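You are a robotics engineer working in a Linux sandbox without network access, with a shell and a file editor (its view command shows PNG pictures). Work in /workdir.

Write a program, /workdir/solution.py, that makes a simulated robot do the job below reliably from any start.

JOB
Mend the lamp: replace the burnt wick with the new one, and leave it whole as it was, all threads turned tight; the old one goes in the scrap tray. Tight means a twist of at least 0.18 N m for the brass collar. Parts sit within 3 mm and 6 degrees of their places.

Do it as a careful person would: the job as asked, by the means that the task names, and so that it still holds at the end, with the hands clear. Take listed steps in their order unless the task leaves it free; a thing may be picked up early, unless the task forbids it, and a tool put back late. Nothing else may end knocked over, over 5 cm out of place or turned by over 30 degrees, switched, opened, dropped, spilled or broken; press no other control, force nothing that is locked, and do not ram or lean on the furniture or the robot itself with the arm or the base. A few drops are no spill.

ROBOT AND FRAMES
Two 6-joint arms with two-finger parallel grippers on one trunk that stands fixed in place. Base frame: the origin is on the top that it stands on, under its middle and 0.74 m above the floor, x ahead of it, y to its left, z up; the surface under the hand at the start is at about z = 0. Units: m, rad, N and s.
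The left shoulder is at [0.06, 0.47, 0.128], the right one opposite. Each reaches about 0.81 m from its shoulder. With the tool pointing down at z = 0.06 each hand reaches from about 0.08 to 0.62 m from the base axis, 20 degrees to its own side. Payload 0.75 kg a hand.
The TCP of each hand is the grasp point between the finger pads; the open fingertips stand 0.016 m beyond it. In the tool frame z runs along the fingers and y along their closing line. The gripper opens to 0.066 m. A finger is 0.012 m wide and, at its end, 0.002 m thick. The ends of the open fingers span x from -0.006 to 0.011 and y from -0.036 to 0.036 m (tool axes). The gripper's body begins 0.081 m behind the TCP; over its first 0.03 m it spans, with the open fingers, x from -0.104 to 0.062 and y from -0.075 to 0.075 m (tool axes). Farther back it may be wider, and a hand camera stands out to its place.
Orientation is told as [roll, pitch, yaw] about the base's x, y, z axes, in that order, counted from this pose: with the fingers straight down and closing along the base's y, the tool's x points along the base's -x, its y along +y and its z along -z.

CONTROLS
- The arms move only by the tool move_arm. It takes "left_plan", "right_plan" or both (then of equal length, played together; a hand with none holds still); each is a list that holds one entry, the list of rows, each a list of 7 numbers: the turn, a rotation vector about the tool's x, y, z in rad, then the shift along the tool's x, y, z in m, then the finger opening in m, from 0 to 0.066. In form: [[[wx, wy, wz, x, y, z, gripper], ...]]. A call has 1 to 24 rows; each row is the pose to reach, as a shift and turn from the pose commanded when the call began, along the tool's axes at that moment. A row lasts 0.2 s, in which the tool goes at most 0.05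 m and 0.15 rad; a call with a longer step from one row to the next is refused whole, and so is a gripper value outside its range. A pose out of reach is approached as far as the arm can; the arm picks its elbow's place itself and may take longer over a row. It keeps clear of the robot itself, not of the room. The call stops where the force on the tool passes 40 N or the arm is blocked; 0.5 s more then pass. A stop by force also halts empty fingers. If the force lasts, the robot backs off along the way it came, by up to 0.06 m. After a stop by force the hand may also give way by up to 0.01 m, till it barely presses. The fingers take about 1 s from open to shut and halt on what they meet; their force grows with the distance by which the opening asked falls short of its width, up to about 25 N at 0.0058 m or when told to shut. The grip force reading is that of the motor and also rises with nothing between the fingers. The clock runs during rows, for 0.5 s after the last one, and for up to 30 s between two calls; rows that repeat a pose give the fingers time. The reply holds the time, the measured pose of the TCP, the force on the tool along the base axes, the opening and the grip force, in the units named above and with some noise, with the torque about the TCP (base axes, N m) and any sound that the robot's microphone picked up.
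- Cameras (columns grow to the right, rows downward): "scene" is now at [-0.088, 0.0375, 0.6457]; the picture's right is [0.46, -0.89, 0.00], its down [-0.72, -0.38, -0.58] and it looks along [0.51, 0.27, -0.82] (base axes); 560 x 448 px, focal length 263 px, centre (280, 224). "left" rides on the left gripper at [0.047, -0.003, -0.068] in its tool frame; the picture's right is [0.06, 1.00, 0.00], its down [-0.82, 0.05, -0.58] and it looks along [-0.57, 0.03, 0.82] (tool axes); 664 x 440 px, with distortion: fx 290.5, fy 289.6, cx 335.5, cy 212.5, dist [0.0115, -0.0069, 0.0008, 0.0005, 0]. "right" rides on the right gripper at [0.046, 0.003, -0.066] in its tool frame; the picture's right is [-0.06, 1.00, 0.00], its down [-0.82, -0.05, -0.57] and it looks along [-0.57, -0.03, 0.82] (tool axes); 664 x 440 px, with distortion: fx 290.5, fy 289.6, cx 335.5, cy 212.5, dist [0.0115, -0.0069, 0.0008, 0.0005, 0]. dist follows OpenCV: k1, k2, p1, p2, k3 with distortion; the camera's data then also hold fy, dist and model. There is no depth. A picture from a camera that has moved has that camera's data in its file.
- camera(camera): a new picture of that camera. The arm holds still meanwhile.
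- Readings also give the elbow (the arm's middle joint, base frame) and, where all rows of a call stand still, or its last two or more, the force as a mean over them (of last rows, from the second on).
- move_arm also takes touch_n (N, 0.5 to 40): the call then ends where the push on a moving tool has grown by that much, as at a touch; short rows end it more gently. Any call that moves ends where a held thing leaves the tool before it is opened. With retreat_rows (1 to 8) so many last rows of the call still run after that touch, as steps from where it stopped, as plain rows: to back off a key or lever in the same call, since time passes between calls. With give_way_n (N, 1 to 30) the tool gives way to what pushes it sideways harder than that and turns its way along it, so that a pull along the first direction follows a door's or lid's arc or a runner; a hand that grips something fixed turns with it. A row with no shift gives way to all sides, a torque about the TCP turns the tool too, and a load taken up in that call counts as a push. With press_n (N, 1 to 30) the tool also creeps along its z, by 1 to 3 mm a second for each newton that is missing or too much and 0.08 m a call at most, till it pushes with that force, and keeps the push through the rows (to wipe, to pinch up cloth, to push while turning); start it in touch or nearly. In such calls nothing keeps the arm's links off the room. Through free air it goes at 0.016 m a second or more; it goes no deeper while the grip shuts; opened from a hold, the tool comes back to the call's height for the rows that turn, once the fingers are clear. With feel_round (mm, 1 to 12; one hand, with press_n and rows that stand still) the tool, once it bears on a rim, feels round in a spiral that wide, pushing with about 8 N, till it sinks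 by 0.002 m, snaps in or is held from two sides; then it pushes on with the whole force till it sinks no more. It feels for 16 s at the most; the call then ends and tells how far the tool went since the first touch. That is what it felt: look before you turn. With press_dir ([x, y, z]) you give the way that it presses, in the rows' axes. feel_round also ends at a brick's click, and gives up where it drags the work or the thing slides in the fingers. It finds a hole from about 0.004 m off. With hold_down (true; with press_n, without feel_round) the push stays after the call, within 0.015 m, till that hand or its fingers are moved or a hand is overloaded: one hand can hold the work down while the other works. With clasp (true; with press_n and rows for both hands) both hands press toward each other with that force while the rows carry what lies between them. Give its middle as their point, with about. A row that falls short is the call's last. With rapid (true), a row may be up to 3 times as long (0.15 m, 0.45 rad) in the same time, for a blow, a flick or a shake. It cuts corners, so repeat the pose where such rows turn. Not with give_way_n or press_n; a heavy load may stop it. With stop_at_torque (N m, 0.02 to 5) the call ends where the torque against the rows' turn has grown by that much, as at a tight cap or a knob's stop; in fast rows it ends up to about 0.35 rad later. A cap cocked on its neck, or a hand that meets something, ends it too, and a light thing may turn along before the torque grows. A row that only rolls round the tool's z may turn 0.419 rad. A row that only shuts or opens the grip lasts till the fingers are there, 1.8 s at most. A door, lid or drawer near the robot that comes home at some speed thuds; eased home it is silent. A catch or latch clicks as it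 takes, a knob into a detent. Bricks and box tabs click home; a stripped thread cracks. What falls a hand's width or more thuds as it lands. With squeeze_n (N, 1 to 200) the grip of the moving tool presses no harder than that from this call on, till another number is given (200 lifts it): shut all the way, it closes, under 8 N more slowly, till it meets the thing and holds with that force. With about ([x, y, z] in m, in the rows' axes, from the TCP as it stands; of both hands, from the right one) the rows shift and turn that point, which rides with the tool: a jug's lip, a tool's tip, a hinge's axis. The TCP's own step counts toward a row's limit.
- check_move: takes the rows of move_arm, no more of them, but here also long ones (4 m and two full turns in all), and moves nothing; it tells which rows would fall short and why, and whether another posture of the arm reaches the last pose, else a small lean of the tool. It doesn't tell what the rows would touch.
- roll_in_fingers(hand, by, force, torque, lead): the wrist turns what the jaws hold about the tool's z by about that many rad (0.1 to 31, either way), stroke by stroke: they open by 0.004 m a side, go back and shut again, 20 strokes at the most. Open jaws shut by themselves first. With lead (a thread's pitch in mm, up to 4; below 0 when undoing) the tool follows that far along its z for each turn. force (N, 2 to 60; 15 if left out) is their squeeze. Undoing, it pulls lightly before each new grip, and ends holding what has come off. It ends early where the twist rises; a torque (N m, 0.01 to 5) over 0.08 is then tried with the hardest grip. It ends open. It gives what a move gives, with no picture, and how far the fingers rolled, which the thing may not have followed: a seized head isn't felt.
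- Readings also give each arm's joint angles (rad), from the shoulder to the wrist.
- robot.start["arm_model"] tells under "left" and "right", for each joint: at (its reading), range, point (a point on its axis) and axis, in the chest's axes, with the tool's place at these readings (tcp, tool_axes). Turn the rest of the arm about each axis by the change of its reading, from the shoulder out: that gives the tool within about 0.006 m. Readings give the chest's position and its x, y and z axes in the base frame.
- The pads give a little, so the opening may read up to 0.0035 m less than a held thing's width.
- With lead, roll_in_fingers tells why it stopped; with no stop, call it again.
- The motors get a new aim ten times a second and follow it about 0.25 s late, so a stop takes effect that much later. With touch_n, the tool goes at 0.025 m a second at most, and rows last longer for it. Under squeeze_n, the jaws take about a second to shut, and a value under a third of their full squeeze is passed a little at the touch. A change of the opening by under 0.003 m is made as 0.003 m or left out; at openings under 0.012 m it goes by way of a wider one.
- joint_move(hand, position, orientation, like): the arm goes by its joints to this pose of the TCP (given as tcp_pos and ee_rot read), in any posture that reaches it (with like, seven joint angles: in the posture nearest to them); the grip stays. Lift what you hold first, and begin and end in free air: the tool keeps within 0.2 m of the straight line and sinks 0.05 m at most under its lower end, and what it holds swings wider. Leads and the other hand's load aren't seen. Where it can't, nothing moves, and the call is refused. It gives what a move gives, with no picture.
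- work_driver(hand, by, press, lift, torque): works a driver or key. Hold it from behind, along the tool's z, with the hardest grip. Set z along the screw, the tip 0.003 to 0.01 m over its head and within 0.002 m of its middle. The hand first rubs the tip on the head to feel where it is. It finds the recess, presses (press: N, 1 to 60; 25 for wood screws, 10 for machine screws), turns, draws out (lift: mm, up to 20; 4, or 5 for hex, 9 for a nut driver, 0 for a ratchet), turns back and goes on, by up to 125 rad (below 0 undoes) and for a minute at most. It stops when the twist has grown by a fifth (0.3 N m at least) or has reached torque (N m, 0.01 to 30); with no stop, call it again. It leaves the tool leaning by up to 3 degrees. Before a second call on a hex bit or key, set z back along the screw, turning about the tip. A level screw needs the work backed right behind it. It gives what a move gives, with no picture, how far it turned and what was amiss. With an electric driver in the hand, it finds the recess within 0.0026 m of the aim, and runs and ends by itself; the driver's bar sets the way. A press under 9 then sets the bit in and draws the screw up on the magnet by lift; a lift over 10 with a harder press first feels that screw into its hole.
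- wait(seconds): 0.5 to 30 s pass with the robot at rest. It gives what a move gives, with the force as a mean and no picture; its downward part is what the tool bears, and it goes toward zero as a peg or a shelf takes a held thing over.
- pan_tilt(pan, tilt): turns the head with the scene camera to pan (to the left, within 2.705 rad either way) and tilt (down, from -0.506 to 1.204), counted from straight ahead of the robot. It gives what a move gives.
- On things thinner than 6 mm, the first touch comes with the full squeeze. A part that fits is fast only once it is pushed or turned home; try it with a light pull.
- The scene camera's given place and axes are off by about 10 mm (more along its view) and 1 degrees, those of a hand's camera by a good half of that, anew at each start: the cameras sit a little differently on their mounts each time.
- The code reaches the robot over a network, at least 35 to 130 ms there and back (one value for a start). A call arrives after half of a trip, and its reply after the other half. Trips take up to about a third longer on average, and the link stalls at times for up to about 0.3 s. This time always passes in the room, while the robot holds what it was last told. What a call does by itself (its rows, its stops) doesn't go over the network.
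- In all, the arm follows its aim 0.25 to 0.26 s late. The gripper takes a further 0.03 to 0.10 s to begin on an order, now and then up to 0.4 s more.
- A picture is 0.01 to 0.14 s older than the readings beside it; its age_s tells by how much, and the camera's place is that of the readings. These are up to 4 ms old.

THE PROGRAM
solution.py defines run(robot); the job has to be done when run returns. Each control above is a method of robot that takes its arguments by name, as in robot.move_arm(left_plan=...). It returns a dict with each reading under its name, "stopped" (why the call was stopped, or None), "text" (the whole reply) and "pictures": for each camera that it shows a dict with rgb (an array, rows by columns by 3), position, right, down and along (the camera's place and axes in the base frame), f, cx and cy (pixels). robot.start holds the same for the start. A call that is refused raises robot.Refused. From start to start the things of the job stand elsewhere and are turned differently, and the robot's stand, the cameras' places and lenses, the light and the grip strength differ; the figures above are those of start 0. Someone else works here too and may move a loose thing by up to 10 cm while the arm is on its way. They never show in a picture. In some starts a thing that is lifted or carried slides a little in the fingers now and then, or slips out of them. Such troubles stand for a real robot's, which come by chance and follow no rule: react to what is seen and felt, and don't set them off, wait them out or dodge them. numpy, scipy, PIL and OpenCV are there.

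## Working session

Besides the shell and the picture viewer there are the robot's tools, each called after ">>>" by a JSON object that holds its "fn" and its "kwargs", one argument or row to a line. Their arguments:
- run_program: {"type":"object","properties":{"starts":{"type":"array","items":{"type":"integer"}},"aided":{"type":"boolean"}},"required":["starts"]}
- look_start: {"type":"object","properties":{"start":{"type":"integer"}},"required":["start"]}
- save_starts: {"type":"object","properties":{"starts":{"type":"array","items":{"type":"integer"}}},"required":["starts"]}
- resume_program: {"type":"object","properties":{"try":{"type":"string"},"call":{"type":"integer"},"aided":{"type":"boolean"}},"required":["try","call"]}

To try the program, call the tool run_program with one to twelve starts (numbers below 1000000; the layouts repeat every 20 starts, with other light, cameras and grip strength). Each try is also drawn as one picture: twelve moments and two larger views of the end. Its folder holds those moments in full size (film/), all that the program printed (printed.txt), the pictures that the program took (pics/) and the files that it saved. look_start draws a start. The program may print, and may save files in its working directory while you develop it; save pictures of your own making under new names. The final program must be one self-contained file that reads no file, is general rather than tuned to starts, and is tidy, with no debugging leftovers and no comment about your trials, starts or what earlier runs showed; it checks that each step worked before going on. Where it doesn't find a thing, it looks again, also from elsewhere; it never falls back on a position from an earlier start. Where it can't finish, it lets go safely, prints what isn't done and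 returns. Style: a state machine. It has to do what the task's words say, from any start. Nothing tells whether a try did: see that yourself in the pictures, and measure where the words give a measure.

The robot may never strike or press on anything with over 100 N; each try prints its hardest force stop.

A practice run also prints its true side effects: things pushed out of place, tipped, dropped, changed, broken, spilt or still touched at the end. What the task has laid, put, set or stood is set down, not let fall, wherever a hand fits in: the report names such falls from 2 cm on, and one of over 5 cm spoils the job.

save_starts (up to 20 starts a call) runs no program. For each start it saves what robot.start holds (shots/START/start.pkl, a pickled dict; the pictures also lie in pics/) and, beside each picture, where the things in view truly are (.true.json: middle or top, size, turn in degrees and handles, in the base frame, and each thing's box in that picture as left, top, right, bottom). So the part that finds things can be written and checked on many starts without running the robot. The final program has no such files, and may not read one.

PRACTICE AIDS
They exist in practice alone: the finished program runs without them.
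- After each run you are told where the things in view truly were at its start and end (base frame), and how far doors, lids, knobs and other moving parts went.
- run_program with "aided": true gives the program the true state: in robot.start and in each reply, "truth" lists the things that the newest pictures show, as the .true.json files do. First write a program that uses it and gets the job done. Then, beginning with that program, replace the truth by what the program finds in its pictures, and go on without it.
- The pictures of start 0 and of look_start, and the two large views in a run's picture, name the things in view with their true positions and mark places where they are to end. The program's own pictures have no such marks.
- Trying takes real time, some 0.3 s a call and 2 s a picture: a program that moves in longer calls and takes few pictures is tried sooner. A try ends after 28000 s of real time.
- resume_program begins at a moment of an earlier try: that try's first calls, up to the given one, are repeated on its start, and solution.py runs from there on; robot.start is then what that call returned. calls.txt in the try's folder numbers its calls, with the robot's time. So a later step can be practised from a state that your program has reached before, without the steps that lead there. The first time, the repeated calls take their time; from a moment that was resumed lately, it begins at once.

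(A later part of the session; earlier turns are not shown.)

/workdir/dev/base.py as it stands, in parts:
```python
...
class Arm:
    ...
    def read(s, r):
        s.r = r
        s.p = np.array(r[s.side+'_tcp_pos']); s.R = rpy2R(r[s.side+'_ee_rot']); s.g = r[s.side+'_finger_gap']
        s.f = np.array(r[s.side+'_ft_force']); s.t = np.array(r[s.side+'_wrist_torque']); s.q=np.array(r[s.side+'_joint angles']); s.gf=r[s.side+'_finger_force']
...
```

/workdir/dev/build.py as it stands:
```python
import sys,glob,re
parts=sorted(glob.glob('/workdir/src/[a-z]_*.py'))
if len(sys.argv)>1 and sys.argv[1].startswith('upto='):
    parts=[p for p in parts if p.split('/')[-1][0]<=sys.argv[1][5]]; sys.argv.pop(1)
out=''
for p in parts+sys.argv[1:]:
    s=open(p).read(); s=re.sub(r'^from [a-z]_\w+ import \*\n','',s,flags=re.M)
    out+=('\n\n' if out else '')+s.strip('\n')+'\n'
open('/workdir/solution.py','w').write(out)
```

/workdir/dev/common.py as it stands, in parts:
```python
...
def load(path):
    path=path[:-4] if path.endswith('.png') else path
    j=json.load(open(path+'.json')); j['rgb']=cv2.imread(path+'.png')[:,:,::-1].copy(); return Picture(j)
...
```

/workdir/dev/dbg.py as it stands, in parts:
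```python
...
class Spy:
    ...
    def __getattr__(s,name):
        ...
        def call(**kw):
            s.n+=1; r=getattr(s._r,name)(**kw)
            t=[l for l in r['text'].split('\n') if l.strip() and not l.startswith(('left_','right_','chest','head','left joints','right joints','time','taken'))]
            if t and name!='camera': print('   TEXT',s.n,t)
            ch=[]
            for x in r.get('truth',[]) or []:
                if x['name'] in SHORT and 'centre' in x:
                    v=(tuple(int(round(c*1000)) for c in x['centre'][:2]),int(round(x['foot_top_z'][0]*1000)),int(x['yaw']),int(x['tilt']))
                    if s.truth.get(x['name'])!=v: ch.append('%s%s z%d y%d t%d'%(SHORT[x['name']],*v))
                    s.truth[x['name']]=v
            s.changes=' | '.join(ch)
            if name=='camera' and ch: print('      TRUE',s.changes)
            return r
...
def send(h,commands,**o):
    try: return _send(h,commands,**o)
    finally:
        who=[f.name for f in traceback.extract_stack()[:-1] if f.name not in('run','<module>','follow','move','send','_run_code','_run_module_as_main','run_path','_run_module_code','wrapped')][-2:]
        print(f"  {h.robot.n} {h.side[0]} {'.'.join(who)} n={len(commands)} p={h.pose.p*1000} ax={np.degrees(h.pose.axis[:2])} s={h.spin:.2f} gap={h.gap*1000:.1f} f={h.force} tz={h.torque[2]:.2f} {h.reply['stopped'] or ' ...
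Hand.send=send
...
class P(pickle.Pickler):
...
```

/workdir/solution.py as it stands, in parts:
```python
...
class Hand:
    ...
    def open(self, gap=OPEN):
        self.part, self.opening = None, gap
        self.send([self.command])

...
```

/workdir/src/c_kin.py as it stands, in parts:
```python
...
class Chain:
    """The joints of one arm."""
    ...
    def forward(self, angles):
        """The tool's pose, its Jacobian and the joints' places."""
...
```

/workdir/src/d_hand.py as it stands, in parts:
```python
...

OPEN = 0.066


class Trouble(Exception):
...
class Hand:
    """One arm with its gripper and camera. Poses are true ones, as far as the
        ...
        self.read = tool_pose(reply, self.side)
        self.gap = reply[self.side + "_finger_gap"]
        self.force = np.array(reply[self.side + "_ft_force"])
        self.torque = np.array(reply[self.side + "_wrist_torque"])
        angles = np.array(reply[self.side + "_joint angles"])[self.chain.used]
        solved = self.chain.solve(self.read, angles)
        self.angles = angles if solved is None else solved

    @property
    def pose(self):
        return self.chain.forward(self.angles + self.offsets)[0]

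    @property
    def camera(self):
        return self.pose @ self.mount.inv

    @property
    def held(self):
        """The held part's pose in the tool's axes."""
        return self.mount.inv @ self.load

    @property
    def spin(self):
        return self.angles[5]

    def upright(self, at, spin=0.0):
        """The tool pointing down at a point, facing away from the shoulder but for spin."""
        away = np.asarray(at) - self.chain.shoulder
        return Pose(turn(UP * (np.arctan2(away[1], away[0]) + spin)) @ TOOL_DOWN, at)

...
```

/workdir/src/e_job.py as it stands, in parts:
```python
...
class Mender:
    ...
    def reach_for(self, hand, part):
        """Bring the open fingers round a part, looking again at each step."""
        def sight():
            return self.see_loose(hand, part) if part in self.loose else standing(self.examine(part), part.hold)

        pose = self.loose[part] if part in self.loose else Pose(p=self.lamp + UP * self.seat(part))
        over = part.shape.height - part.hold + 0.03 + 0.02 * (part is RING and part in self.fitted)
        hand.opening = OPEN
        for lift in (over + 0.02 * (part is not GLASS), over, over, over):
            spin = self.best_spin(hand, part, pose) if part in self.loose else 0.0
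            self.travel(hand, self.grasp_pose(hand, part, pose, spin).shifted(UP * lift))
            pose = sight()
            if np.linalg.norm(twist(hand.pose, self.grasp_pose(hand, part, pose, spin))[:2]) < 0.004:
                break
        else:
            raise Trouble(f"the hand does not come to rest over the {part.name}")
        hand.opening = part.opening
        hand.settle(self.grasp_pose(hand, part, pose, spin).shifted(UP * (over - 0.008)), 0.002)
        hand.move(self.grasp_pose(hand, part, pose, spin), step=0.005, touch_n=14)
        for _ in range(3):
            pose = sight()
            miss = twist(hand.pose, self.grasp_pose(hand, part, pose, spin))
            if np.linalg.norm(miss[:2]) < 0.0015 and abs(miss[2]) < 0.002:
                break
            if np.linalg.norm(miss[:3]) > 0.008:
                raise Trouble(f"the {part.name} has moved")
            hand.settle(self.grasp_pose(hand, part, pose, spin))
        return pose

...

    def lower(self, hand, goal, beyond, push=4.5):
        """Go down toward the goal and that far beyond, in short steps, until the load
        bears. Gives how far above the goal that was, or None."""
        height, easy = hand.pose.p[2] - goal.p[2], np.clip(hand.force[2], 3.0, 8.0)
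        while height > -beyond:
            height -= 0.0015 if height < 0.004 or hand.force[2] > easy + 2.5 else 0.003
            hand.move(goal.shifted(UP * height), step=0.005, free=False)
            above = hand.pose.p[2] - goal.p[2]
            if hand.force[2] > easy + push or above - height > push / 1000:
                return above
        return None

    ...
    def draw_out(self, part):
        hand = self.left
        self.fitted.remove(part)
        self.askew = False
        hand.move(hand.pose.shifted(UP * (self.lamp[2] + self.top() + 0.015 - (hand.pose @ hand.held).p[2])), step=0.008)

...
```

>>> {"fn": "run_program", "kwargs": {
  "starts": [0,1,2,3,4,5],
  "aided": true
}}

```text
start 0: the program crashed; ended at 0 s after 0 calls; force stops 0; side effects: none; picture: runs/013_start0/film.png
truly, at the start (base frame, m): new wick middle [0.294, 0.007, 0.034], turned -172.0 degrees; flame cone middle [0.295, 0.15, 0.124], turned -90.0 degrees; glass chimney middle [0.295, 0.15, 0.174], turned -90.0 degrees; brass collar middle [0.295, 0.15, 0.105], turned -90.0 degrees; burnt wick middle [0.295, 0.15, 0.106], turned -90.0 degrees; lamp scrap top [0.255, 0.46, 0.004], turned -90.0 degrees; oil lamp base middle [0.295, 0.15, 0.05], turned -90.0 degrees; scrap tray middle [0.255, 0.46, 0.011], turned -90.0 degrees; leaflet middle [0.513, 0.164, 0.133], turned -97.0 degrees; wick holder middle [0.235, -0.15, 0.017], turned -90.0 degrees
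truly, at the end (base frame, m): new wick middle [0.294, 0.007, 0.034], turned -172.0 degrees; flame cone middle [0.295, 0.15, 0.124], turned -90.0 degrees; glass chimney middle [0.295, 0.15, 0.174], turned -90.0 degrees; brass collar middle [0.295, 0.15, 0.105], turned -90.0 degrees; burnt wick middle [0.295, 0.15, 0.106], turned -90.0 degrees; lamp scrap top [0.255, 0.46, 0.004], turned -90.0 degrees; oil lamp base middle [0.295, 0.15, 0.05], turned -90.0 degrees; scrap tray middle [0.255, 0.46, 0.011], turned -90.0 degrees; leaflet middle [0.513, 0.164, 0.133], turned -97.0 degrees; wick holder middle [0.235, -0.15, 0.017], turned -90.0 degrees
Traceback (most recent call last):
  File "solution.py", line 1400, in run
    job=begin(robot); state=job.decide
  File "solution.py", line 1385, in begin
    if RESUME:
       ^^^^^^
NameError: name 'RESUME' is not defined

start 1: the program crashed; ended at 0 s after 0 calls; force stops 0; side effects: none; picture: runs/013_start1/film.png
truly, at the start (base frame, m): new wick middle [0.178, -0.118, 0.034], turned -92.0 degrees; flame cone middle [0.295, 0.05, 0.124], turned -90.0 degrees; glass chimney middle [0.295, 0.05, 0.174], turned -90.0 degrees; brass collar middle [0.295, 0.05, 0.105], turned -90.0 degrees; burnt wick middle [0.295, 0.05, 0.106], turned -90.0 degrees; lamp scrap top [0.255, 0.36, 0.004], turned -90.0 degrees; oil lamp base middle [0.295, 0.05, 0.05], turned -90.0 degrees; leaflet middle [0.56, 0.157, 0.133], turned -104.0 degrees; scrap tray middle [0.255, 0.36, 0.011], turned -90.0 degrees; wick holder middle [0.235, -0.25, 0.017], turned -90.0 degrees
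truly, at the end (base frame, m): new wick middle [0.178, -0.118, 0.034], turned -92.0 degrees; flame cone middle [0.295, 0.05, 0.124], turned -90.0 degrees; glass chimney middle [0.295, 0.05, 0.174], turned -90.0 degrees; brass collar middle [0.295, 0.05, 0.105], turned -90.0 degrees; burnt wick middle [0.295, 0.05, 0.106], turned -90.0 degrees; lamp scrap top [0.255, 0.36, 0.004], turned -90.0 degrees; oil lamp base middle [0.295, 0.05, 0.05], turned -90.0 degrees; leaflet middle [0.56, 0.157, 0.133], turned -104.0 degrees; scrap tray middle [0.255, 0.36, 0.011], turned -90.0 degrees; wick holder middle [0.235, -0.25, 0.017], turned -90.0 degrees
Traceback (most recent call last):
  File "solution.py", line 1400, in run
    job=begin(robot); state=job.decide
  File "solution.py", line 1385, in begin
    if RESUME:
       ^^^^^^
NameError: name 'RESUME' is not defined

start 2: the program crashed; ended at 0 s after 0 calls; force stops 0; side effects: none; picture: runs/013_start2/film.png
truly, at the start (base frame, m): new wick middle [0.208, 0.009, 0.034], turned 133.0 degrees; flame cone middle [0.295, 0.15, 0.124], turned -90.0 degrees; glass chimney middle [0.295, 0.15, 0.174], turned -90.0 degrees; brass collar middle [0.295, 0.15, 0.105], turned -90.0 degrees; burnt wick middle [0.295, 0.15, 0.106], turned -90.0 degrees; lamp scrap top [0.255, 0.46, 0.004], turned -90.0 degrees; scrap tray middle [0.255, 0.46, 0.011], turned -90.0 degrees; oil lamp base middle [0.295, 0.15, 0.05], turned -90.0 degrees; leaflet middle [0.559, 0.186, 0.133], turned -91.0 degrees
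truly, at the end (base frame, m): new wick middle [0.208, 0.009, 0.034], turned 133.0 degrees; flame cone middle [0.295, 0.15, 0.124], turned -90.0 degrees; glass chimney middle [0.295, 0.15, 0.174], turned -90.0 degrees; brass collar middle [0.295, 0.15, 0.105], turned -90.0 degrees; burnt wick middle [0.295, 0.15, 0.106], turned -90.0 degrees; lamp scrap top [0.255, 0.46, 0.004], turned -90.0 degrees; scrap tray middle [0.255, 0.46, 0.011], turned -90.0 degrees; oil lamp base middle [0.295, 0.15, 0.05], turned -90.0 degrees; leaflet middle [0.559, 0.186, 0.133], turned -91.0 degrees
Traceback (most recent call last):
  File "solution.py", line 1400, in run
    job=begin(robot); state=job.decide
  File "solution.py", line 1385, in begin
    if RESUME:
       ^^^^^^
NameError: name 'RESUME' is not defined

start 3: the program crashed; ended at 0 s after 0 calls; force stops 0; side effects: none; picture: runs/013_start3/film.png
truly, at the start (base frame, m): new wick middle [0.325, -0.057, 0.034], turned -55.0 degrees; flame cone middle [0.295, 0.15, 0.124], turned -90.0 degrees; glass chimney middle [0.295, 0.15, 0.174], turned -90.0 degrees; brass collar middle [0.295, 0.15, 0.105], turned -90.0 degrees; burnt wick middle [0.295, 0.15, 0.106], turned -90.0 degrees; lamp scrap top [0.255, 0.46, 0.004], turned -90.0 degrees; scrap tray middle [0.255, 0.46, 0.011], turned -90.0 degrees; leaflet middle [0.504, 0.262, 0.133], turned -94.0 degrees; oil lamp base middle [0.295, 0.15, 0.05], turned -90.0 degrees; wick holder middle [0.235, -0.15, 0.017], turned -90.0 degrees
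truly, at the end (base frame, m): new wick middle [0.325, -0.057, 0.034], turned -55.0 degrees; flame cone middle [0.295, 0.15, 0.124], turned -90.0 degrees; glass chimney middle [0.295, 0.15, 0.174], turned -90.0 degrees; brass collar middle [0.295, 0.15, 0.105], turned -90.0 degrees; burnt wick middle [0.295, 0.15, 0.106], turned -90.0 degrees; lamp scrap top [0.255, 0.46, 0.004], turned -90.0 degrees; scrap tray middle [0.255, 0.46, 0.011], turned -90.0 degrees; leaflet middle [0.504, 0.262, 0.133], turned -94.0 degrees; oil lamp base middle [0.295, 0.15, 0.05], turned -90.0 degrees; wick holder middle [0.235, -0.15, 0.017], turned -90.0 degrees
Traceback (most recent call last):
  File "solution.py", line 1400, in run
    job=begin(robot); state=job.decide
  File "solution.py", line 1385, in begin
    if RESUME:
       ^^^^^^
NameError: name 'RESUME' is not defined

start 4: the program crashed; ended at 0 s after 0 calls; force stops 0; side effects: none; picture: runs/013_start4/film.png
truly, at the start (base frame, m): new wick middle [0.049, -0.126, 0.034], turned 144.0 degrees; flame cone middle [0.295, 0.05, 0.124], turned -90.0 degrees; glass chimney middle [0.295, 0.05, 0.174], turned -90.0 degrees; brass collar middle [0.295, 0.05, 0.105], turned -90.0 degrees; burnt wick middle [0.295, 0.05, 0.106], turned -90.0 degrees; lamp scrap top [0.255, 0.36, 0.004], turned -90.0 degrees; oil lamp base middle [0.295, 0.05, 0.05], turned -90.0 degrees; scrap tray middle [0.255, 0.36, 0.011], turned -90.0 degrees; wick holder middle [0.235, -0.25, 0.017], turned -90.0 degrees; leaflet middle [0.583, 0.171, 0.133], turned -88.0 degrees
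truly, at the end (base frame, m): new wick middle [0.049, -0.126, 0.034], turned 144.0 degrees; flame cone middle [0.295, 0.05, 0.124], turned -90.0 degrees; glass chimney middle [0.295, 0.05, 0.174], turned -90.0 degrees; brass collar middle [0.295, 0.05, 0.105], turned -90.0 degrees; burnt wick middle [0.295, 0.05, 0.106], turned -90.0 degrees; lamp scrap top [0.255, 0.36, 0.004], turned -90.0 degrees; oil lamp base middle [0.295, 0.05, 0.05], turned -90.0 degrees; scrap tray middle [0.255, 0.36, 0.011], turned -90.0 degrees; wick holder middle [0.235, -0.25, 0.017], turned -90.0 degrees; leaflet middle [0.583, 0.171, 0.133], turned -88.0 degrees
Traceback (most recent call last):
  File "solution.py", line 1400, in run
    job=begin(robot); state=job.decide
  File "solution.py", line 1385, in begin
    if RESUME:
       ^^^^^^
NameError: name 'RESUME' is not defined

start 5: the program crashed; ended at 0 s after 0 calls; force stops 0; side effects: none; picture: runs/013_start5/film.png
truly, at the start (base frame, m): new wick middle [0.14, -0.133, 0.034], turned -9.0 degrees; flame cone middle [0.295, 0.1, 0.124], turned -90.0 degrees; glass chimney middle [0.295, 0.1, 0.174], turned -90.0 degrees; brass collar middle [0.295, 0.1, 0.105], turned -90.0 degrees; burnt wick middle [0.295, 0.1, 0.106], turned -90.0 degrees; lamp scrap top [0.255, 0.41, 0.004], turned -90.0 degrees; scrap tray middle [0.255, 0.41, 0.011], turned -90.0 degrees; oil lamp base middle [0.295, 0.1, 0.05], turned -90.0 degrees; leaflet middle [0.517, 0.161, 0.133], turned -98.0 degrees; wick holder middle [0.235, -0.2, 0.017], turned -90.0 degrees
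truly, at the end (base frame, m): new wick middle [0.14, -0.133, 0.034], turned -9.0 degrees; flame cone middle [0.295, 0.1, 0.124], turned -90.0 degrees; glass chimney middle [0.295, 0.1, 0.174], turned -90.0 degrees; brass collar middle [0.295, 0.1, 0.105], turned -90.0 degrees; burnt wick middle [0.295, 0.1, 0.106], turned -90.0 degrees; lamp scrap top [0.255, 0.41, 0.004], turned -90.0 degrees; scrap tray middle [0.255, 0.41, 0.011], turned -90.0 degrees; oil lamp base middle [0.295, 0.1, 0.05], turned -90.0 degrees; leaflet middle [0.517, 0.161, 0.133], turned -98.0 degrees; wick holder middle [0.235, -0.2, 0.017], turned -90.0 degrees
Traceback (most recent call last):
  File "solution.py", line 1400, in run
    job=begin(robot); state=job.decide
  File "solution.py", line 1385, in begin
    if RESUME:
       ^^^^^^
NameError: name 'RESUME' is not defined
```

```bash
cd /workdir && echo "RESUME=None" >> dev/dbg.py && python3 dev/build.py dev/dbg.py && cat > dev/names.py <<'EOF'
import ast,builtins,sys,symtable
src=open('/workdir/solution.py').read(); ns={}; exec(compile(src,'solution.py','exec'),ns)
def walk(t):
    for s in t.get_symbols():
        if s.is_global() and s.is_referenced() and s.get_name() not in ns and not hasattr(builtins,s.get_name()): print('UNDEFINED',s.get_name(),'in',t.get_name())
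    for c in t.get_children(): walk(c)
walk(symtable.symtable(src,'s','exec'))
tree=ast.parse(src); defined={n.name for n in ast.walk(tree) if isinstance(n,ast.FunctionDef)}|{n.attr for n in ast.walk(tree) if isinstance(n,ast.Attribute) and isinstance(n.ctx,ast.Store)}
for n in ast.walk(tree):
    if isinstance(n,ast.Attribute) and isinstance(n.value,ast.Name) and n.value.id in('self','hand','job','part','picture','pose','fit') and n.attr not in defined: print('ATTR?',n.value.id,n.attr,n.lineno)
used={n.attr for n in ast.walk(tree) if isinstance(n,ast.Attribute)}|{n.id for n in ast.walk(tree) if isinstance(n,ast.Name)}
print('unused:',[n.name for n in ast.walk(tree) if isinstance(n,ast.FunctionDef) and n.name not in used and not n.name.startswith('__')])
EOF
python3 dev/names.py; cat > dev/log.sh <<'EOF'
#!/bin/bash
# log.sh run from to : compact lines between call numbers
python3 - "$@" <<'PY'
import sys,re
lo,hi=int(sys.argv[2]),int(sys.argv[3]); n=0; w=int(sys.argv[4]) if len(sys.argv)>4 else 170
for l in open(f'/workdir/runs/{sys.argv[1]}/printed.txt'):
    m=re.match(r'\s+\[?(\d+)\]? ',l)
    if m: n=int(m.group(1))
    if lo<=n<=hi: print(re.sub(r'\{.*\}','',re.sub(r' +',' ',l.rstrip())).replace('[ ','[')[:w])
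PY
EOF
chmod +x dev/log.sh
```

```text
UNDEFINED k in top
UNDEFINED v in top
UNDEFINED self in top
UNDEFINED part in top
unused: ['persistent_id', 'reducer_override', 'persistent_load']
```

>>> {"fn": "run_program", "kwargs": {
  "starts": [1],
  "aided": true
}}

```text
start 1: the program ran to its end; ended at 14 s after 9 calls; force stops 0; side effects: none; picture: runs/014_start1/film.png
truly, at the start (base frame, m): new wick middle [0.178, -0.118, 0.034], turned -92.0 degrees; flame cone middle [0.295, 0.05, 0.124], turned -90.0 degrees; glass chimney middle [0.295, 0.05, 0.174], turned -90.0 degrees; brass collar middle [0.295, 0.05, 0.105], turned -90.0 degrees; burnt wick middle [0.295, 0.05, 0.106], turned -90.0 degrees; lamp scrap top [0.255, 0.36, 0.004], turned -90.0 degrees; oil lamp base middle [0.295, 0.05, 0.05], turned -90.0 degrees; leaflet middle [0.56, 0.157, 0.133], turned -104.0 degrees; scrap tray middle [0.255, 0.36, 0.011], turned -90.0 degrees; wick holder middle [0.235, -0.25, 0.017], turned -90.0 degrees
truly, at the end (base frame, m): new wick middle [0.178, -0.118, 0.034], turned -92.0 degrees; flame cone middle [0.295, 0.05, 0.124], turned -90.0 degrees; glass chimney middle [0.295, 0.05, 0.174], turned -90.0 degrees; brass collar middle [0.295, 0.05, 0.105], turned -90.0 degrees; burnt wick middle [0.295, 0.05, 0.106], turned -90.0 degrees; lamp scrap top [0.255, 0.36, 0.004], turned -90.0 degrees; oil lamp base middle [0.295, 0.05, 0.05], turned -90.0 degrees; leaflet middle [0.56, 0.157, 0.133], turned -104.0 degrees; wick holder middle [0.235, -0.25, 0.017], turned -90.0 degrees; scrap tray middle [0.255, 0.36, 0.011], turned -90.0 degrees
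STATE survey call 0
  1 l survey n=10 p=[239.9 456.1 304.3] ax=[-0.1  0.1] s=0.03 gap=65.9 f=[ 5.6 -0.4  3.9] tz=0.00   | NEW(178, -118) z0 y-92 t0 | CONE(295, 50) z107 y-90 t0 | CHIM(295, 50) z107 y-90 t0 | COL(295, 50) z91 y-90 t0 | OLD(295, 50) z72 y-90 t0 | TRAY(255, 360) z0 y-90 t0
      RED [250.5 372.0   0.0]
STATE lift_off call 2
  3 l reach_for.travel n=17 p=[295.1  63.8 270.3] ax=[-0.0 -0.2] s=-0.01 gap=65.9 f=[-6.9 11.0 -7.3] tz=0.00   | BASE(295, 50) z0 y-90 t0
  4 l reach_for.travel n=1 p=[296.8  58.9 273.1] ax=[0.1 0.3] s=0.01 gap=65.9 f=[-6.9 11.3 -8.3] tz=0.00   
      [5] BASE m=0.75 s=0.76 n=193 at=[306.7  41.4  -3.2] d=[ 12.3 -20.0  -3.2] tilt=[-2.6 -0.1]
      [5] CHIMNEY m=0.62 s=0.62 n=214 at=[301.7  42.0 104.3] d=[-0.3  0.9  0.6] tilt=[-2.5 -0.3]
  6 l reach_for.travel n=3 p=[284.1  41.2 274.4] ax=[-0.1 -0.1] s=0.00 gap=65.9 f=[-6.7 12.2 -8.5] tz=0.00   
      [7] BASE m=0.74 s=0.74 n=162 at=[284.3  42.3  -0.0] d=[-0.1 -0.4 -0.3] tilt=[-0.1  0.4]
      [7] CHIMNEY m=0.68 s=0.68 n=220 at=[284.4  42.9 107.8] d=[0.3 0.0 0.9] tilt=[-0.0  0.0]
  8 l reach_for.settle n=1 p=[285.5  41.5 264.8] ax=[ 0.1 -0.1] s=0.01 gap=65.9 f=[  8.1 -14.4   7.0] tz=0.00   
   TEXT 9 ["stopped in row 2 (left hand): the force on the tool changed by as much as was asked; the commanded pose now lies on the row's line, as far along as the tool got"]
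  9 l grasp.reach_for n=8 p=[286.6  40.5 256.0] ax=[-0.0  0.2] s=0.01 gap=65.9 f=[  7.6 -14.6   7.4] tz=0.00 stopped in row 2 (left hand): the force on the tool changed by as much as was asked; the commanded pose now lies on the row's line, as far along as the tool got {'touch_n': 14} 
TROUBLE 9 the left arm stopped: stopped in row 2 (left hand): the force on the tool changed by as much as was asked; the commanded pose now lies on the row's line, as far along as the tool got
```

```bash
cd /workdir/dev && cat > t25.py <<'EOF'
from common import *
from c_kin import *
np.set_printoptions(precision=2)
run='012_start1'
start=pickle.load(open(f'/workdir/shots/1/start.pkl','rb')); ch=Chain(start,'left')
L=pickle.load(open(f'../runs/{run}/id.pkl','rb'))
for k in list(range(1,14))+list(range(50,70)):
    c,a,_,f,t,n=L[k]; tool,J,P=ch.forward(a)
    print(k,n,'dq',((a-L[k-1][1])*1000).round()[[0,1,2,4]],'lag',((a-c)*1000).round()[[0,1,2,4]],'f',f,'t',t,'JTw',(J.T@np.r_[f,t])[[0,1,2,4]],'JTf',(J[:3].T@f)[:3], 'wristJ',np.array([np.cross(J[3:,j],P[4]-P[j])@f for j in range(3)]))
EOF
python3 t25.py | sed 's/  */ /g; s/\[ /[/g'
```

```text
1 12 dq [-1281. -177. 404. -217.] lag [-4. 16. -8. 16.] f [8.6 3.2 4.1] t [-0.1 0.2 -0.02] JTw [0.16 -0.02 -2.68 -1.59] JTf [0.14 -0.25 -2.9 ] wristJ [0.18 1.56 -1.09]
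2 1 dq [1. -0. 1. -3.] lag [-7. 13. 4. 9.] f [2. 1.2 0. ] t [-0.01 0.17 0.01] JTw [-0.11 0.44 -0.27 -0.3 ] JTf [-0.1 0.28 -0.43] wristJ [-0.1 0.74 0.03]
3 1 dq [0. -0. -0. -2.] lag [-7. 12. 2. 10.] f [1.7 1.3 0.4] t [-0.05 0.26 -0.01] JTw [-0.16 0.38 -0.24 -0.16] JTf [-0.17 0.12 -0.5 ] wristJ [-0.17 0.53 -0.09]
4 1 dq [-0. 0. -0. 0.] lag [-8. 12. 1. 11.] f [2.2 0.2 0.3] t [-0.03 0.2 0.01] JTw [0.21 0.35 -0.28 -0.22] JTf [0.22 0.15 -0.48] wristJ [0.23 0.57 -0.06]
5 1 dq [-1. 0. -1. -6.] lag [-11. 10. 8. 5.] f [2.9 0.9 -0.2] t [-0.15 0.17 0.02] JTw [0.08 0.64 -0.28 -0.39] JTf [0.1 0.43 -0.5 ] wristJ [0.11 1.03 0.11]
6 1 dq [-0. 18. -4. 19.] lag [-12. -6. 19. -9.] f [-5.6 -2.4 -4.7] t [0.07 -0.24 -0.01] JTw [0.01 0.59 2.27 0.93] JTf [0. 0.84 2.52] wristJ [-0.02 -0.33 1.34]
7 1 dq [1. 1. -1. -2.] lag [-8. 14. 12. 4.] f [0.1 -0.1 -0.9] t [-0.14 0.18 -0.01] JTw [0.05 0.52 0.47 0.2 ] JTf [0.04 0.3 0.25] wristJ [0.04 0.32 0.27]
8 1 dq [-15. -0. -1. -11.] lag [-13. 18. 6. 5.] f [5.6 2.5 1.3] t [-0.04 0.23 -0.01] JTw [0.01 0.5 -1.31 -0.99] JTf [-0. 0.28 -1.54] wristJ [0.02 1.49 -0.32]
9 3 dq [0. -2. -0. 1.] lag [-15. 21. 1. 4.] f [7. 2.3 1.2] t [-0.01 0.23 -0.01] JTw [0.26 0.67 -1.51 -1.24] JTf [0.25 0.45 -1.73] wristJ [0.28 1.91 -0.27]
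10 3 dq [5. 0. -127. 121.] lag [-14. 15. 12. -3.] f [-2.3 -0.9 -5.5] t [0.15 -0.21 0.01] JTw [-0.04 1.17 1.72 0.21] JTf [-0.03 1.42 1.97] wristJ [-0.04 0.96 1.5 ]
11 4 dq [-1. -14. 144. -130.] lag [-15. 18. 3. 4.] f [7.1 2.9 3.6] t [-0.02 0.22 0. ] JTw [0.06 -0.09 -2.3 -1.3 ] JTf [0.06 -0.29 -2.51] wristJ [0.09 1.22 -0.99]
12 3 dq [3. -20. 5. -5.] lag [-11. 18. 13. -6.] f [3.3 1.6 -1.8] t [0.13 -0.18 0.02] JTw [-0.07 0.81 -0.35 -0.95] JTf [-0.05 1.03 -0.14] wristJ [-0.04 1.76 0.6 ]
13 3 dq [-1. -1. -2. -6.] lag [-13. 17. 8. 2.] f [2.5 2.4 1.1] t [-0.03 0.22 0. ] JTw [-0.4 0.25 -0.71 -0.44] JTf [-0.4 0.04 -0.93] wristJ [-0.38 0.69 -0.27]
50 3 dq [10. 0. -128. 152.] lag [-14. 1. 18. -9.] f [-4.5 -1.7 -5.4] t [0.07 -0.2 0.01] JTw [-0.09 0.8 2.08 0.74] JTf [-0.08 1.01 2.29] wristJ [-0.1 0.06 1.34]
51 4 dq [3. 1. 133. -126.] lag [-11. 19. -2. 1.] f [6.4 3.1 2.8] t [-0.1 0.22 0.04] JTw [-0.13 0.15 -1.92 -1.17] JTf [-0.09 -0.09 -2.16] wristJ [-0.07 1.32 -0.75]
52 12 dq [-71. 281. 8. -290.] lag [-6. 2. 6. 8.] f [-2.8 -2.7 0.9] t [-0.09 0.2 -0.04] JTw [0.48 -0.18 0.98 0.97] JTf [0.44 -0.4 0.76] wristJ [0.43 -1.15 0.01]
53 3 dq [-1. 2. 1. -3.] lag [-5. 6. 4. 1.] f [-3.5 -2.4 -0.3] t [0.02 -0.2 -0.03] JTw [0.23 -0.1 1.06 0.66] JTf [0.2 0.08 1.24] wristJ [0.19 -0.76 0.4 ]
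54 1 dq [-6. 0. -1. 1.] lag [-4. 7. 10. 2.] f [-2.9 -1. 0. ] t [-0.03 0.18 -0.02] JTw [-0.18 0.15 1. 0.78] JTf [-0.2 -0.03 0.83] wristJ [-0.21 -0.63 0.22]
55 1 dq [-1. 1. -1. -2.] lag [-8. 14. 4. 3.] f [5.3 3. 1.4] t [-0.08 0.26 0. ] JTw [-0.06 -0.25 -1.8 -0.95] JTf [-0.06 -0.51 -2.07] wristJ [-0.04 0.7 -0.86]
56 3 dq [4. -2. 3. -7.] lag [-9. 14. 13. -2.] f [4.2 2.2 1. ] t [-0.03 0.22 -0.02] JTw [0.02 -0.16 -1.38 -0.74] JTf [0. -0.36 -1.59] wristJ [0.03 0.58 -0.64]
57 1 dq [3. 1. -3. -3.] lag [-8. 6. 12. 0.] f [-0.4 0.8 0.2] t [0.04 0.16 -0.01] JTw [-0.35 0.04 0.06 0.11] JTf [-0.36 -0.08 -0.07] wristJ [-0.36 -0.08 -0.06]
58 1 dq [1. -2. 1. 16.] lag [-6. 26. 13. -7.] f [2.8 1.9 -3.6] t [0.07 -0.22 0. ] JTw [-0.15 1.26 -0.11 -0.91] JTf [-0.15 1.48 0.11] wristJ [-0.14 2.17 0.8 ]
59 1 dq [-0. -1. -0. 1.] lag [-5. 23. 12. -0.] f [1.2 0.7 -3.2] t [0.01 -0.07 0. ] JTw [-0.02 1.24 0.47 -0.36] JTf [-0.02 1.3 0.54] wristJ [-0.02 1.59 0.83]
60 1 dq [1. -1. -0. -1.] lag [-6. 15. 11. 4.] f [-0.9 -0.5 -1. ] t [-0.15 0.18 0.04] JTw [-0.03 0.62 0.8 0.43] JTf [0.01 0.39 0.57] wristJ [0.01 0.19 0.37]
61 3 dq [-0. -0. -99. 114.] lag [-6. 23. 11. -3.] f [-1. -1.1 -3.6] t [0.12 -0.16 -0.01] JTw [0.22 1.21 1.19 0.06] JTf [0.21 1.41 1.39] wristJ [0.2 1.15 1.13]
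62 4 dq [-0. 1. 90. -116.] lag [-7. 1. -3. 8.] f [1.1 1.6 4.1] t [-0.08 0.24 -0.03] JTw [-0.34 -1.39 -1.41 -0.09] JTf [-0.37 -1.64 -1.66] wristJ [-0.36 -1.3 -1.32]
63 1 dq [1. 8. 3. -3.] lag [-7. 5. 7. 8.] f [-4.2 -1. 0.6] t [-0.02 0.19 -0.02] JTw [-0.41 -0.1 1.15 1.01] JTf [-0.43 -0.28 0.97] wristJ [-0.45 -1.11 0.13]
64 1 dq [-0. 4. 0. -14.] lag [-2. 6. -3. 7.] f [1.3 1.1 3.1] t [-0.04 0.24 0.02] JTw [-0.17 -1.03 -1.12 -0.1 ] JTf [-0.15 -1.26 -1.35] wristJ [-0.15 -0.93 -1.03]
65 1 dq [-1. -0. 8. -3.] lag [-3. 21. -2. -5.] f [5.2 3. 1.3] t [0.08 -0.03 -0.02] JTw [-0.08 -0.57 -2.1 -1.26] JTf [-0.1 -0.5 -2.04] wristJ [-0.07 0.69 -0.84]
66 3 dq [0. -1. 5. 1.] lag [-2. 17. 6. -9.] f [3. 2. 0.3] t [0.15 -0.19 0.01] JTw [-0.16 -0.35 -1.32 -0.95] JTf [-0.15 -0.11 -1.09] wristJ [-0.14 0.61 -0.37]
67 1 dq [1. 1. -1. 8.] lag [-2. 14. 4. -2.] f [-0.9 -0.9 -0.8] t [0.14 -0.16 0. ] JTw [0.15 0.11 0.36 0.03] JTf [0.15 0.32 0.57] wristJ [0.15 0.08 0.33]
68 1 dq [-15. -2. 17. -18.] lag [-1. 21. 1. -1.] f [6.5 3. 1. ] t [-0.14 0.18 0. ] JTw [0.2 -0.19 -2.08 -1.2 ] JTf [0.2 -0.41 -2.3 ] wristJ [0.22 1.01 -0.88]
69 3 dq [1. 1. 3. -4.] lag [-2. 18. 9. -8.] f [6.9 4.3 1.2] t [-0.05 0.18 -0.04] JTw [-0.14 -0.32 -2.47 -1.43] JTf [-0.18 -0.5 -2.65] wristJ [-0.17 1.11 -1.03]
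```

```bash
cd /workdir && python3 - <<'EOF'
p='src/d_hand.py'; s=open(p).read()
s=s.replace('''    def upright(self, at''','''    @property
    def bearing(self):
        """The upward push on the tool that the friction of shoulder and elbow does not explain."""
        _, J, joints = self.chain.forward(self.angles)
        levers = np.cross(J[3:, 1:3].T, joints[4] - joints[1:3])
        friction = STIFFNESS * self.friction(self.read)[1][1:3]
        return ((levers @ self.force + friction) / np.minimum(levers[:, 2], -0.1)).max()

    def upright(self, at''')
s=s.replace("OPEN = 0.066\n","OPEN = 0.066\nSTIFFNESS = np.array([125.0, 160.0])  # of shoulder and elbow, N m per rad\n")
open(p,'w').write(s)
p='src/e_job.py'; s=open(p).read()
s=s.replace(", step=0.005, touch_n=14)",", step=0.008)")
s=s.replace('''push=4.5):''','''push=3.5):''')
s=s.replace('''        height, easy = hand.pose.p[2] - goal.p[2], np.clip(hand.force[2], 3.0, 8.0)
''','''        height = hand.pose.p[2] - goal.p[2]
''')
s=s.replace("hand.force[2] > easy + 2.5","hand.bearing > 2").replace("if hand.force[2] > easy + push or above - height > push / 1000:","if hand.bearing > push and above - height > 0.0005 or above - height > 0.005:")
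open(p,'w').write(s)
p='dev/dbg.py'; s=open(p).read()
s=s.replace("f={h.force} tz","b={h.bearing:.1f} tz").replace("{h.reply['stopped'] or ''}","{(h.reply['stopped'] or '')[:60]}")
s=s.replace("if t and name!='camera'","t=[l for l in t if not l.startswith('stopped')]\n            if t and name!='camera'")
open(p,'w').write(s)
EOF
cd dev && cat > t26.py <<'EOF'
from common import *
from e_job import *
np.set_printoptions(precision=1)
for k in range(3):
    class R: start=pickle.load(open(f'/workdir/shots/{k}/start.pkl','rb'))
    h=Hand(R,'left'); B=[]
    for c,a,_,f,t,n in pickle.load(open(f'../runs/012_start{k}/id.pkl','rb')):
        h.angles=a; h.force=f; h.read=h.chain.forward(a)[0]; B.append(h.bearing)
    print(k,np.sort(B)[-8:])
f=open('../runs/011_start0/arm.pkl','rb'); out=[]
while True:
    try: n,side,a,lag,fo,t,*_=pickle.load(f)
    except EOFError: break
    h.angles=a; h.force=fo; h.read=h.chain.forward(a)[0]
    if h.bearing>1.2: out.append('%d:%.1f'%(n,h.bearing))
print(out)
EOF
python3 t26.py; cd ..; python3 dev/build.py dev/dbg.py; python3 dev/names.py
```

```text
0 [-0.6 -0.6 -0.6 -0.6 -0.4 -0.3 -0.2 -0.2]
1 [-0.2 -0.2 -0.1 -0.  -0.   0.1  0.4  0.6]
2 [-0.5 -0.5 -0.4 -0.3 -0.2 -0.2 -0.2 -0.1]
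['20:3.6', '21:11.0', '22:3.9', '31:1.7', '41:14.6', '42:8.6', '95:2.3', '96:10.0', '97:2.8', '132:1.9', '133:13.2', '134:6.8', '181:5.0', '182:11.5', '183:5.8', '225:2.9', '226:8.7', '227:5.7', '247:4.7', '248:4.3', '249:1.9', '250:3.5', '252:4.2', '257:4.1', '258:3.5']
UNDEFINED k in top
UNDEFINED v in top
UNDEFINED self in top
UNDEFINED part in top
unused: ['persistent_id', 'reducer_override', 'persistent_load']
```

>>> {"fn": "run_program", "kwargs": {
  "starts": [1],
  "aided": true
}}

```text
start 1: the program ran to its end; ended at 184 s after 142 calls; force stops 0; side effects: lamp wick old is still touched; picture: runs/015_start1/film.png
truly, at the start (base frame, m): new wick middle [0.178, -0.118, 0.034], turned -92.0 degrees; flame cone middle [0.295, 0.05, 0.124], turned -90.0 degrees; glass chimney middle [0.295, 0.05, 0.174], turned -90.0 degrees; brass collar middle [0.295, 0.05, 0.105], turned -90.0 degrees; burnt wick middle [0.295, 0.05, 0.106], turned -90.0 degrees; lamp scrap top [0.255, 0.36, 0.004], turned -90.0 degrees; oil lamp base middle [0.295, 0.05, 0.05], turned -90.0 degrees; leaflet middle [0.56, 0.157, 0.133], turned -104.0 degrees; scrap tray middle [0.255, 0.36, 0.011], turned -90.0 degrees; wick holder middle [0.235, -0.25, 0.017], turned -90.0 degrees
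truly, at the end (base frame, m): new wick middle [0.178, -0.118, 0.034], turned -92.0 degrees; flame cone middle [0.127, 0.186, 0.018], turned -106.0 degrees; glass chimney middle [0.288, 0.191, 0.068], turned -81.0 degrees; brass collar middle [0.13, 0.092, 0.014], turned -153.0 degrees; burnt wick middle [0.143, 0.307, 0.142], turned 4.0 degrees; lamp scrap top [0.255, 0.36, 0.004], turned -90.0 degrees; scrap tray middle [0.255, 0.36, 0.011], turned -90.0 degrees; oil lamp base middle [0.293, 0.055, 0.05], turned -89.0 degrees; wick holder middle [0.235, -0.25, 0.017], turned -90.0 degrees; leaflet middle [0.56, 0.157, 0.133], turned -104.0 degrees
.9 b=-8.7 tz=-0.04   
      [124] COLLAR m=0.72 s=0.72 n=499 at=[120.2  89.1  -0.7] d=[-0.4  0.5 -0.3] tilt=[-0.2 -0.5]
STATE lift_off call 124
  125 l reach_for.travel n=6 p=[119.9  86.5 171.9] ax=[ 0.1 -0.7] s=-0.00 gap=65.9 b=-9.2 tz=-0.01   
  126 l reach_for.travel n=6 p=[283.3  49.7 191.6] ax=[ 0.1 -0.1] s=0.00 gap=65.9 b=-1.3 tz=-0.01   
  127 l reach_for.travel n=1 p=[280.8  45.8 191.0] ax=[-0.0 -0.1] s=-0.00 gap=65.9 b=-1.7 tz=-0.01   
      [128] BASE m=0.81 s=0.81 n=218 at=[282.5  48.0   0.4] d=[ 0.8 -2.1  0.3] tilt=[0.0 0.0]
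      [128] OLD_WICK m=0.61 s=0.62 n=84 at=[281.4  49.2  73.9] d=[-1.2  1.2  1.5] tilt=[ 0.9 -0.8]
  129 l reach_for.settle n=2 p=[282.1  48.4 161.0] ax=[-0.3  0.2] s=0.00 gap=39.9 b=-1.1 tz=0.02   
  130 l grasp.reach_for n=5 p=[284.9  43.8 130.0] ax=[-0.0 -0.2] s=-0.00 gap=39.9 b=-0.4 tz=-0.02   
      [131] BASE m=0.72 s=0.72 n=191 at=[283.0  48.4   1.1] d=[ 0.5 -0.3  0.8] tilt=[-0.1  0.1]
      [131] OLD_WICK m=0.62 s=0.63 n=139 at=[283.2  48.2  72.3] d=[ 0.2 -0.3 -0.8] tilt=[ 0.3 -0.9]
  132 l reach_for.settle n=1 p=[284.1  46.3 120.7] ax=[-0.0  0.1] s=-0.00 gap=39.9 b=0.0 tz=0.05   
  133 l reach_for.settle n=1 p=[284.2  46.2 121.7] ax=[-0.0  0.1] s=0.00 gap=39.9 b=-6.1 tz=0.00   
  134 l reach_for.settle n=1 p=[284.3  46.1 123.2] ax=[0.0 0.1] s=-0.00 gap=39.9 b=-5.9 tz=0.01   
      [135] BASE m=0.74 s=0.74 n=203 at=[282.6  48.9   0.5] d=[ 0.1 -0.1 -0.4] tilt=[-0.0  0.0]
      [135] OLD_WICK m=0.66 s=0.67 n=149 at=[282.9  48.7  71.5] d=[ 0.3 -0.3 -1.0] tilt=[ 0.4 -1.2]
  136 l shut.relax n=1 p=[284.3  46.1 123.6] ax=[0.1 0.0] s=-0.00 gap=39.9 b=-2.9 tz=0.01   
  137 l grasp.shut n=1 p=[284.1  46.5 124.3] ax=[-0.2  0.1] s=-0.01 gap=13.4 b=-3.6 tz=0.02  {'squeeze_n': 200} 
  138 l lift_off.draw_out n=6 p=[283.8  47.7 169.8] ax=[-0.0 -0.1] s=-0.01 gap=13.4 b=-7.1 tz=-0.01   | OLD(293, 56) z118 y-90 t0
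STATE scrap call 138
  139 l scrap.travel n=2 p=[283.4  48.1 203.9] ax=[-0.1 -0.2] s=-0.01 gap=13.4 b=-2.2 tz=0.03   | OLD(293, 56) z152 y-90 t0
  140 l scrap.travel n=18 p=[137.4 306.1 204.8] ax=[ 0.1 -0.1] s=1.65 gap=13.4 b=-2.3 tz=0.00   | OLD(143, 308) z152 y3 t0
  141 l scrap.travel n=3 p=[137.8 305.3 160.4] ax=[-0.3 -0.1] s=1.66 gap=13.4 b=-1.5 tz=0.01   | OLD(143, 307) z108 y4 t0
      [142] kept s=0.63 at=[135.8 304.4 108.7] d=[-0.5 -0.3  1.1] tilt=[0.4 0.1]
      [142] OLD_WICK m=0.79 s=0.80 n=97 at=[135.0 303.8 109.6] d=[-1.3 -0.9  2.0] tilt=[0.5 0.3]
      RED None
TROUBLE 142 the scrap tray is not where it was
```

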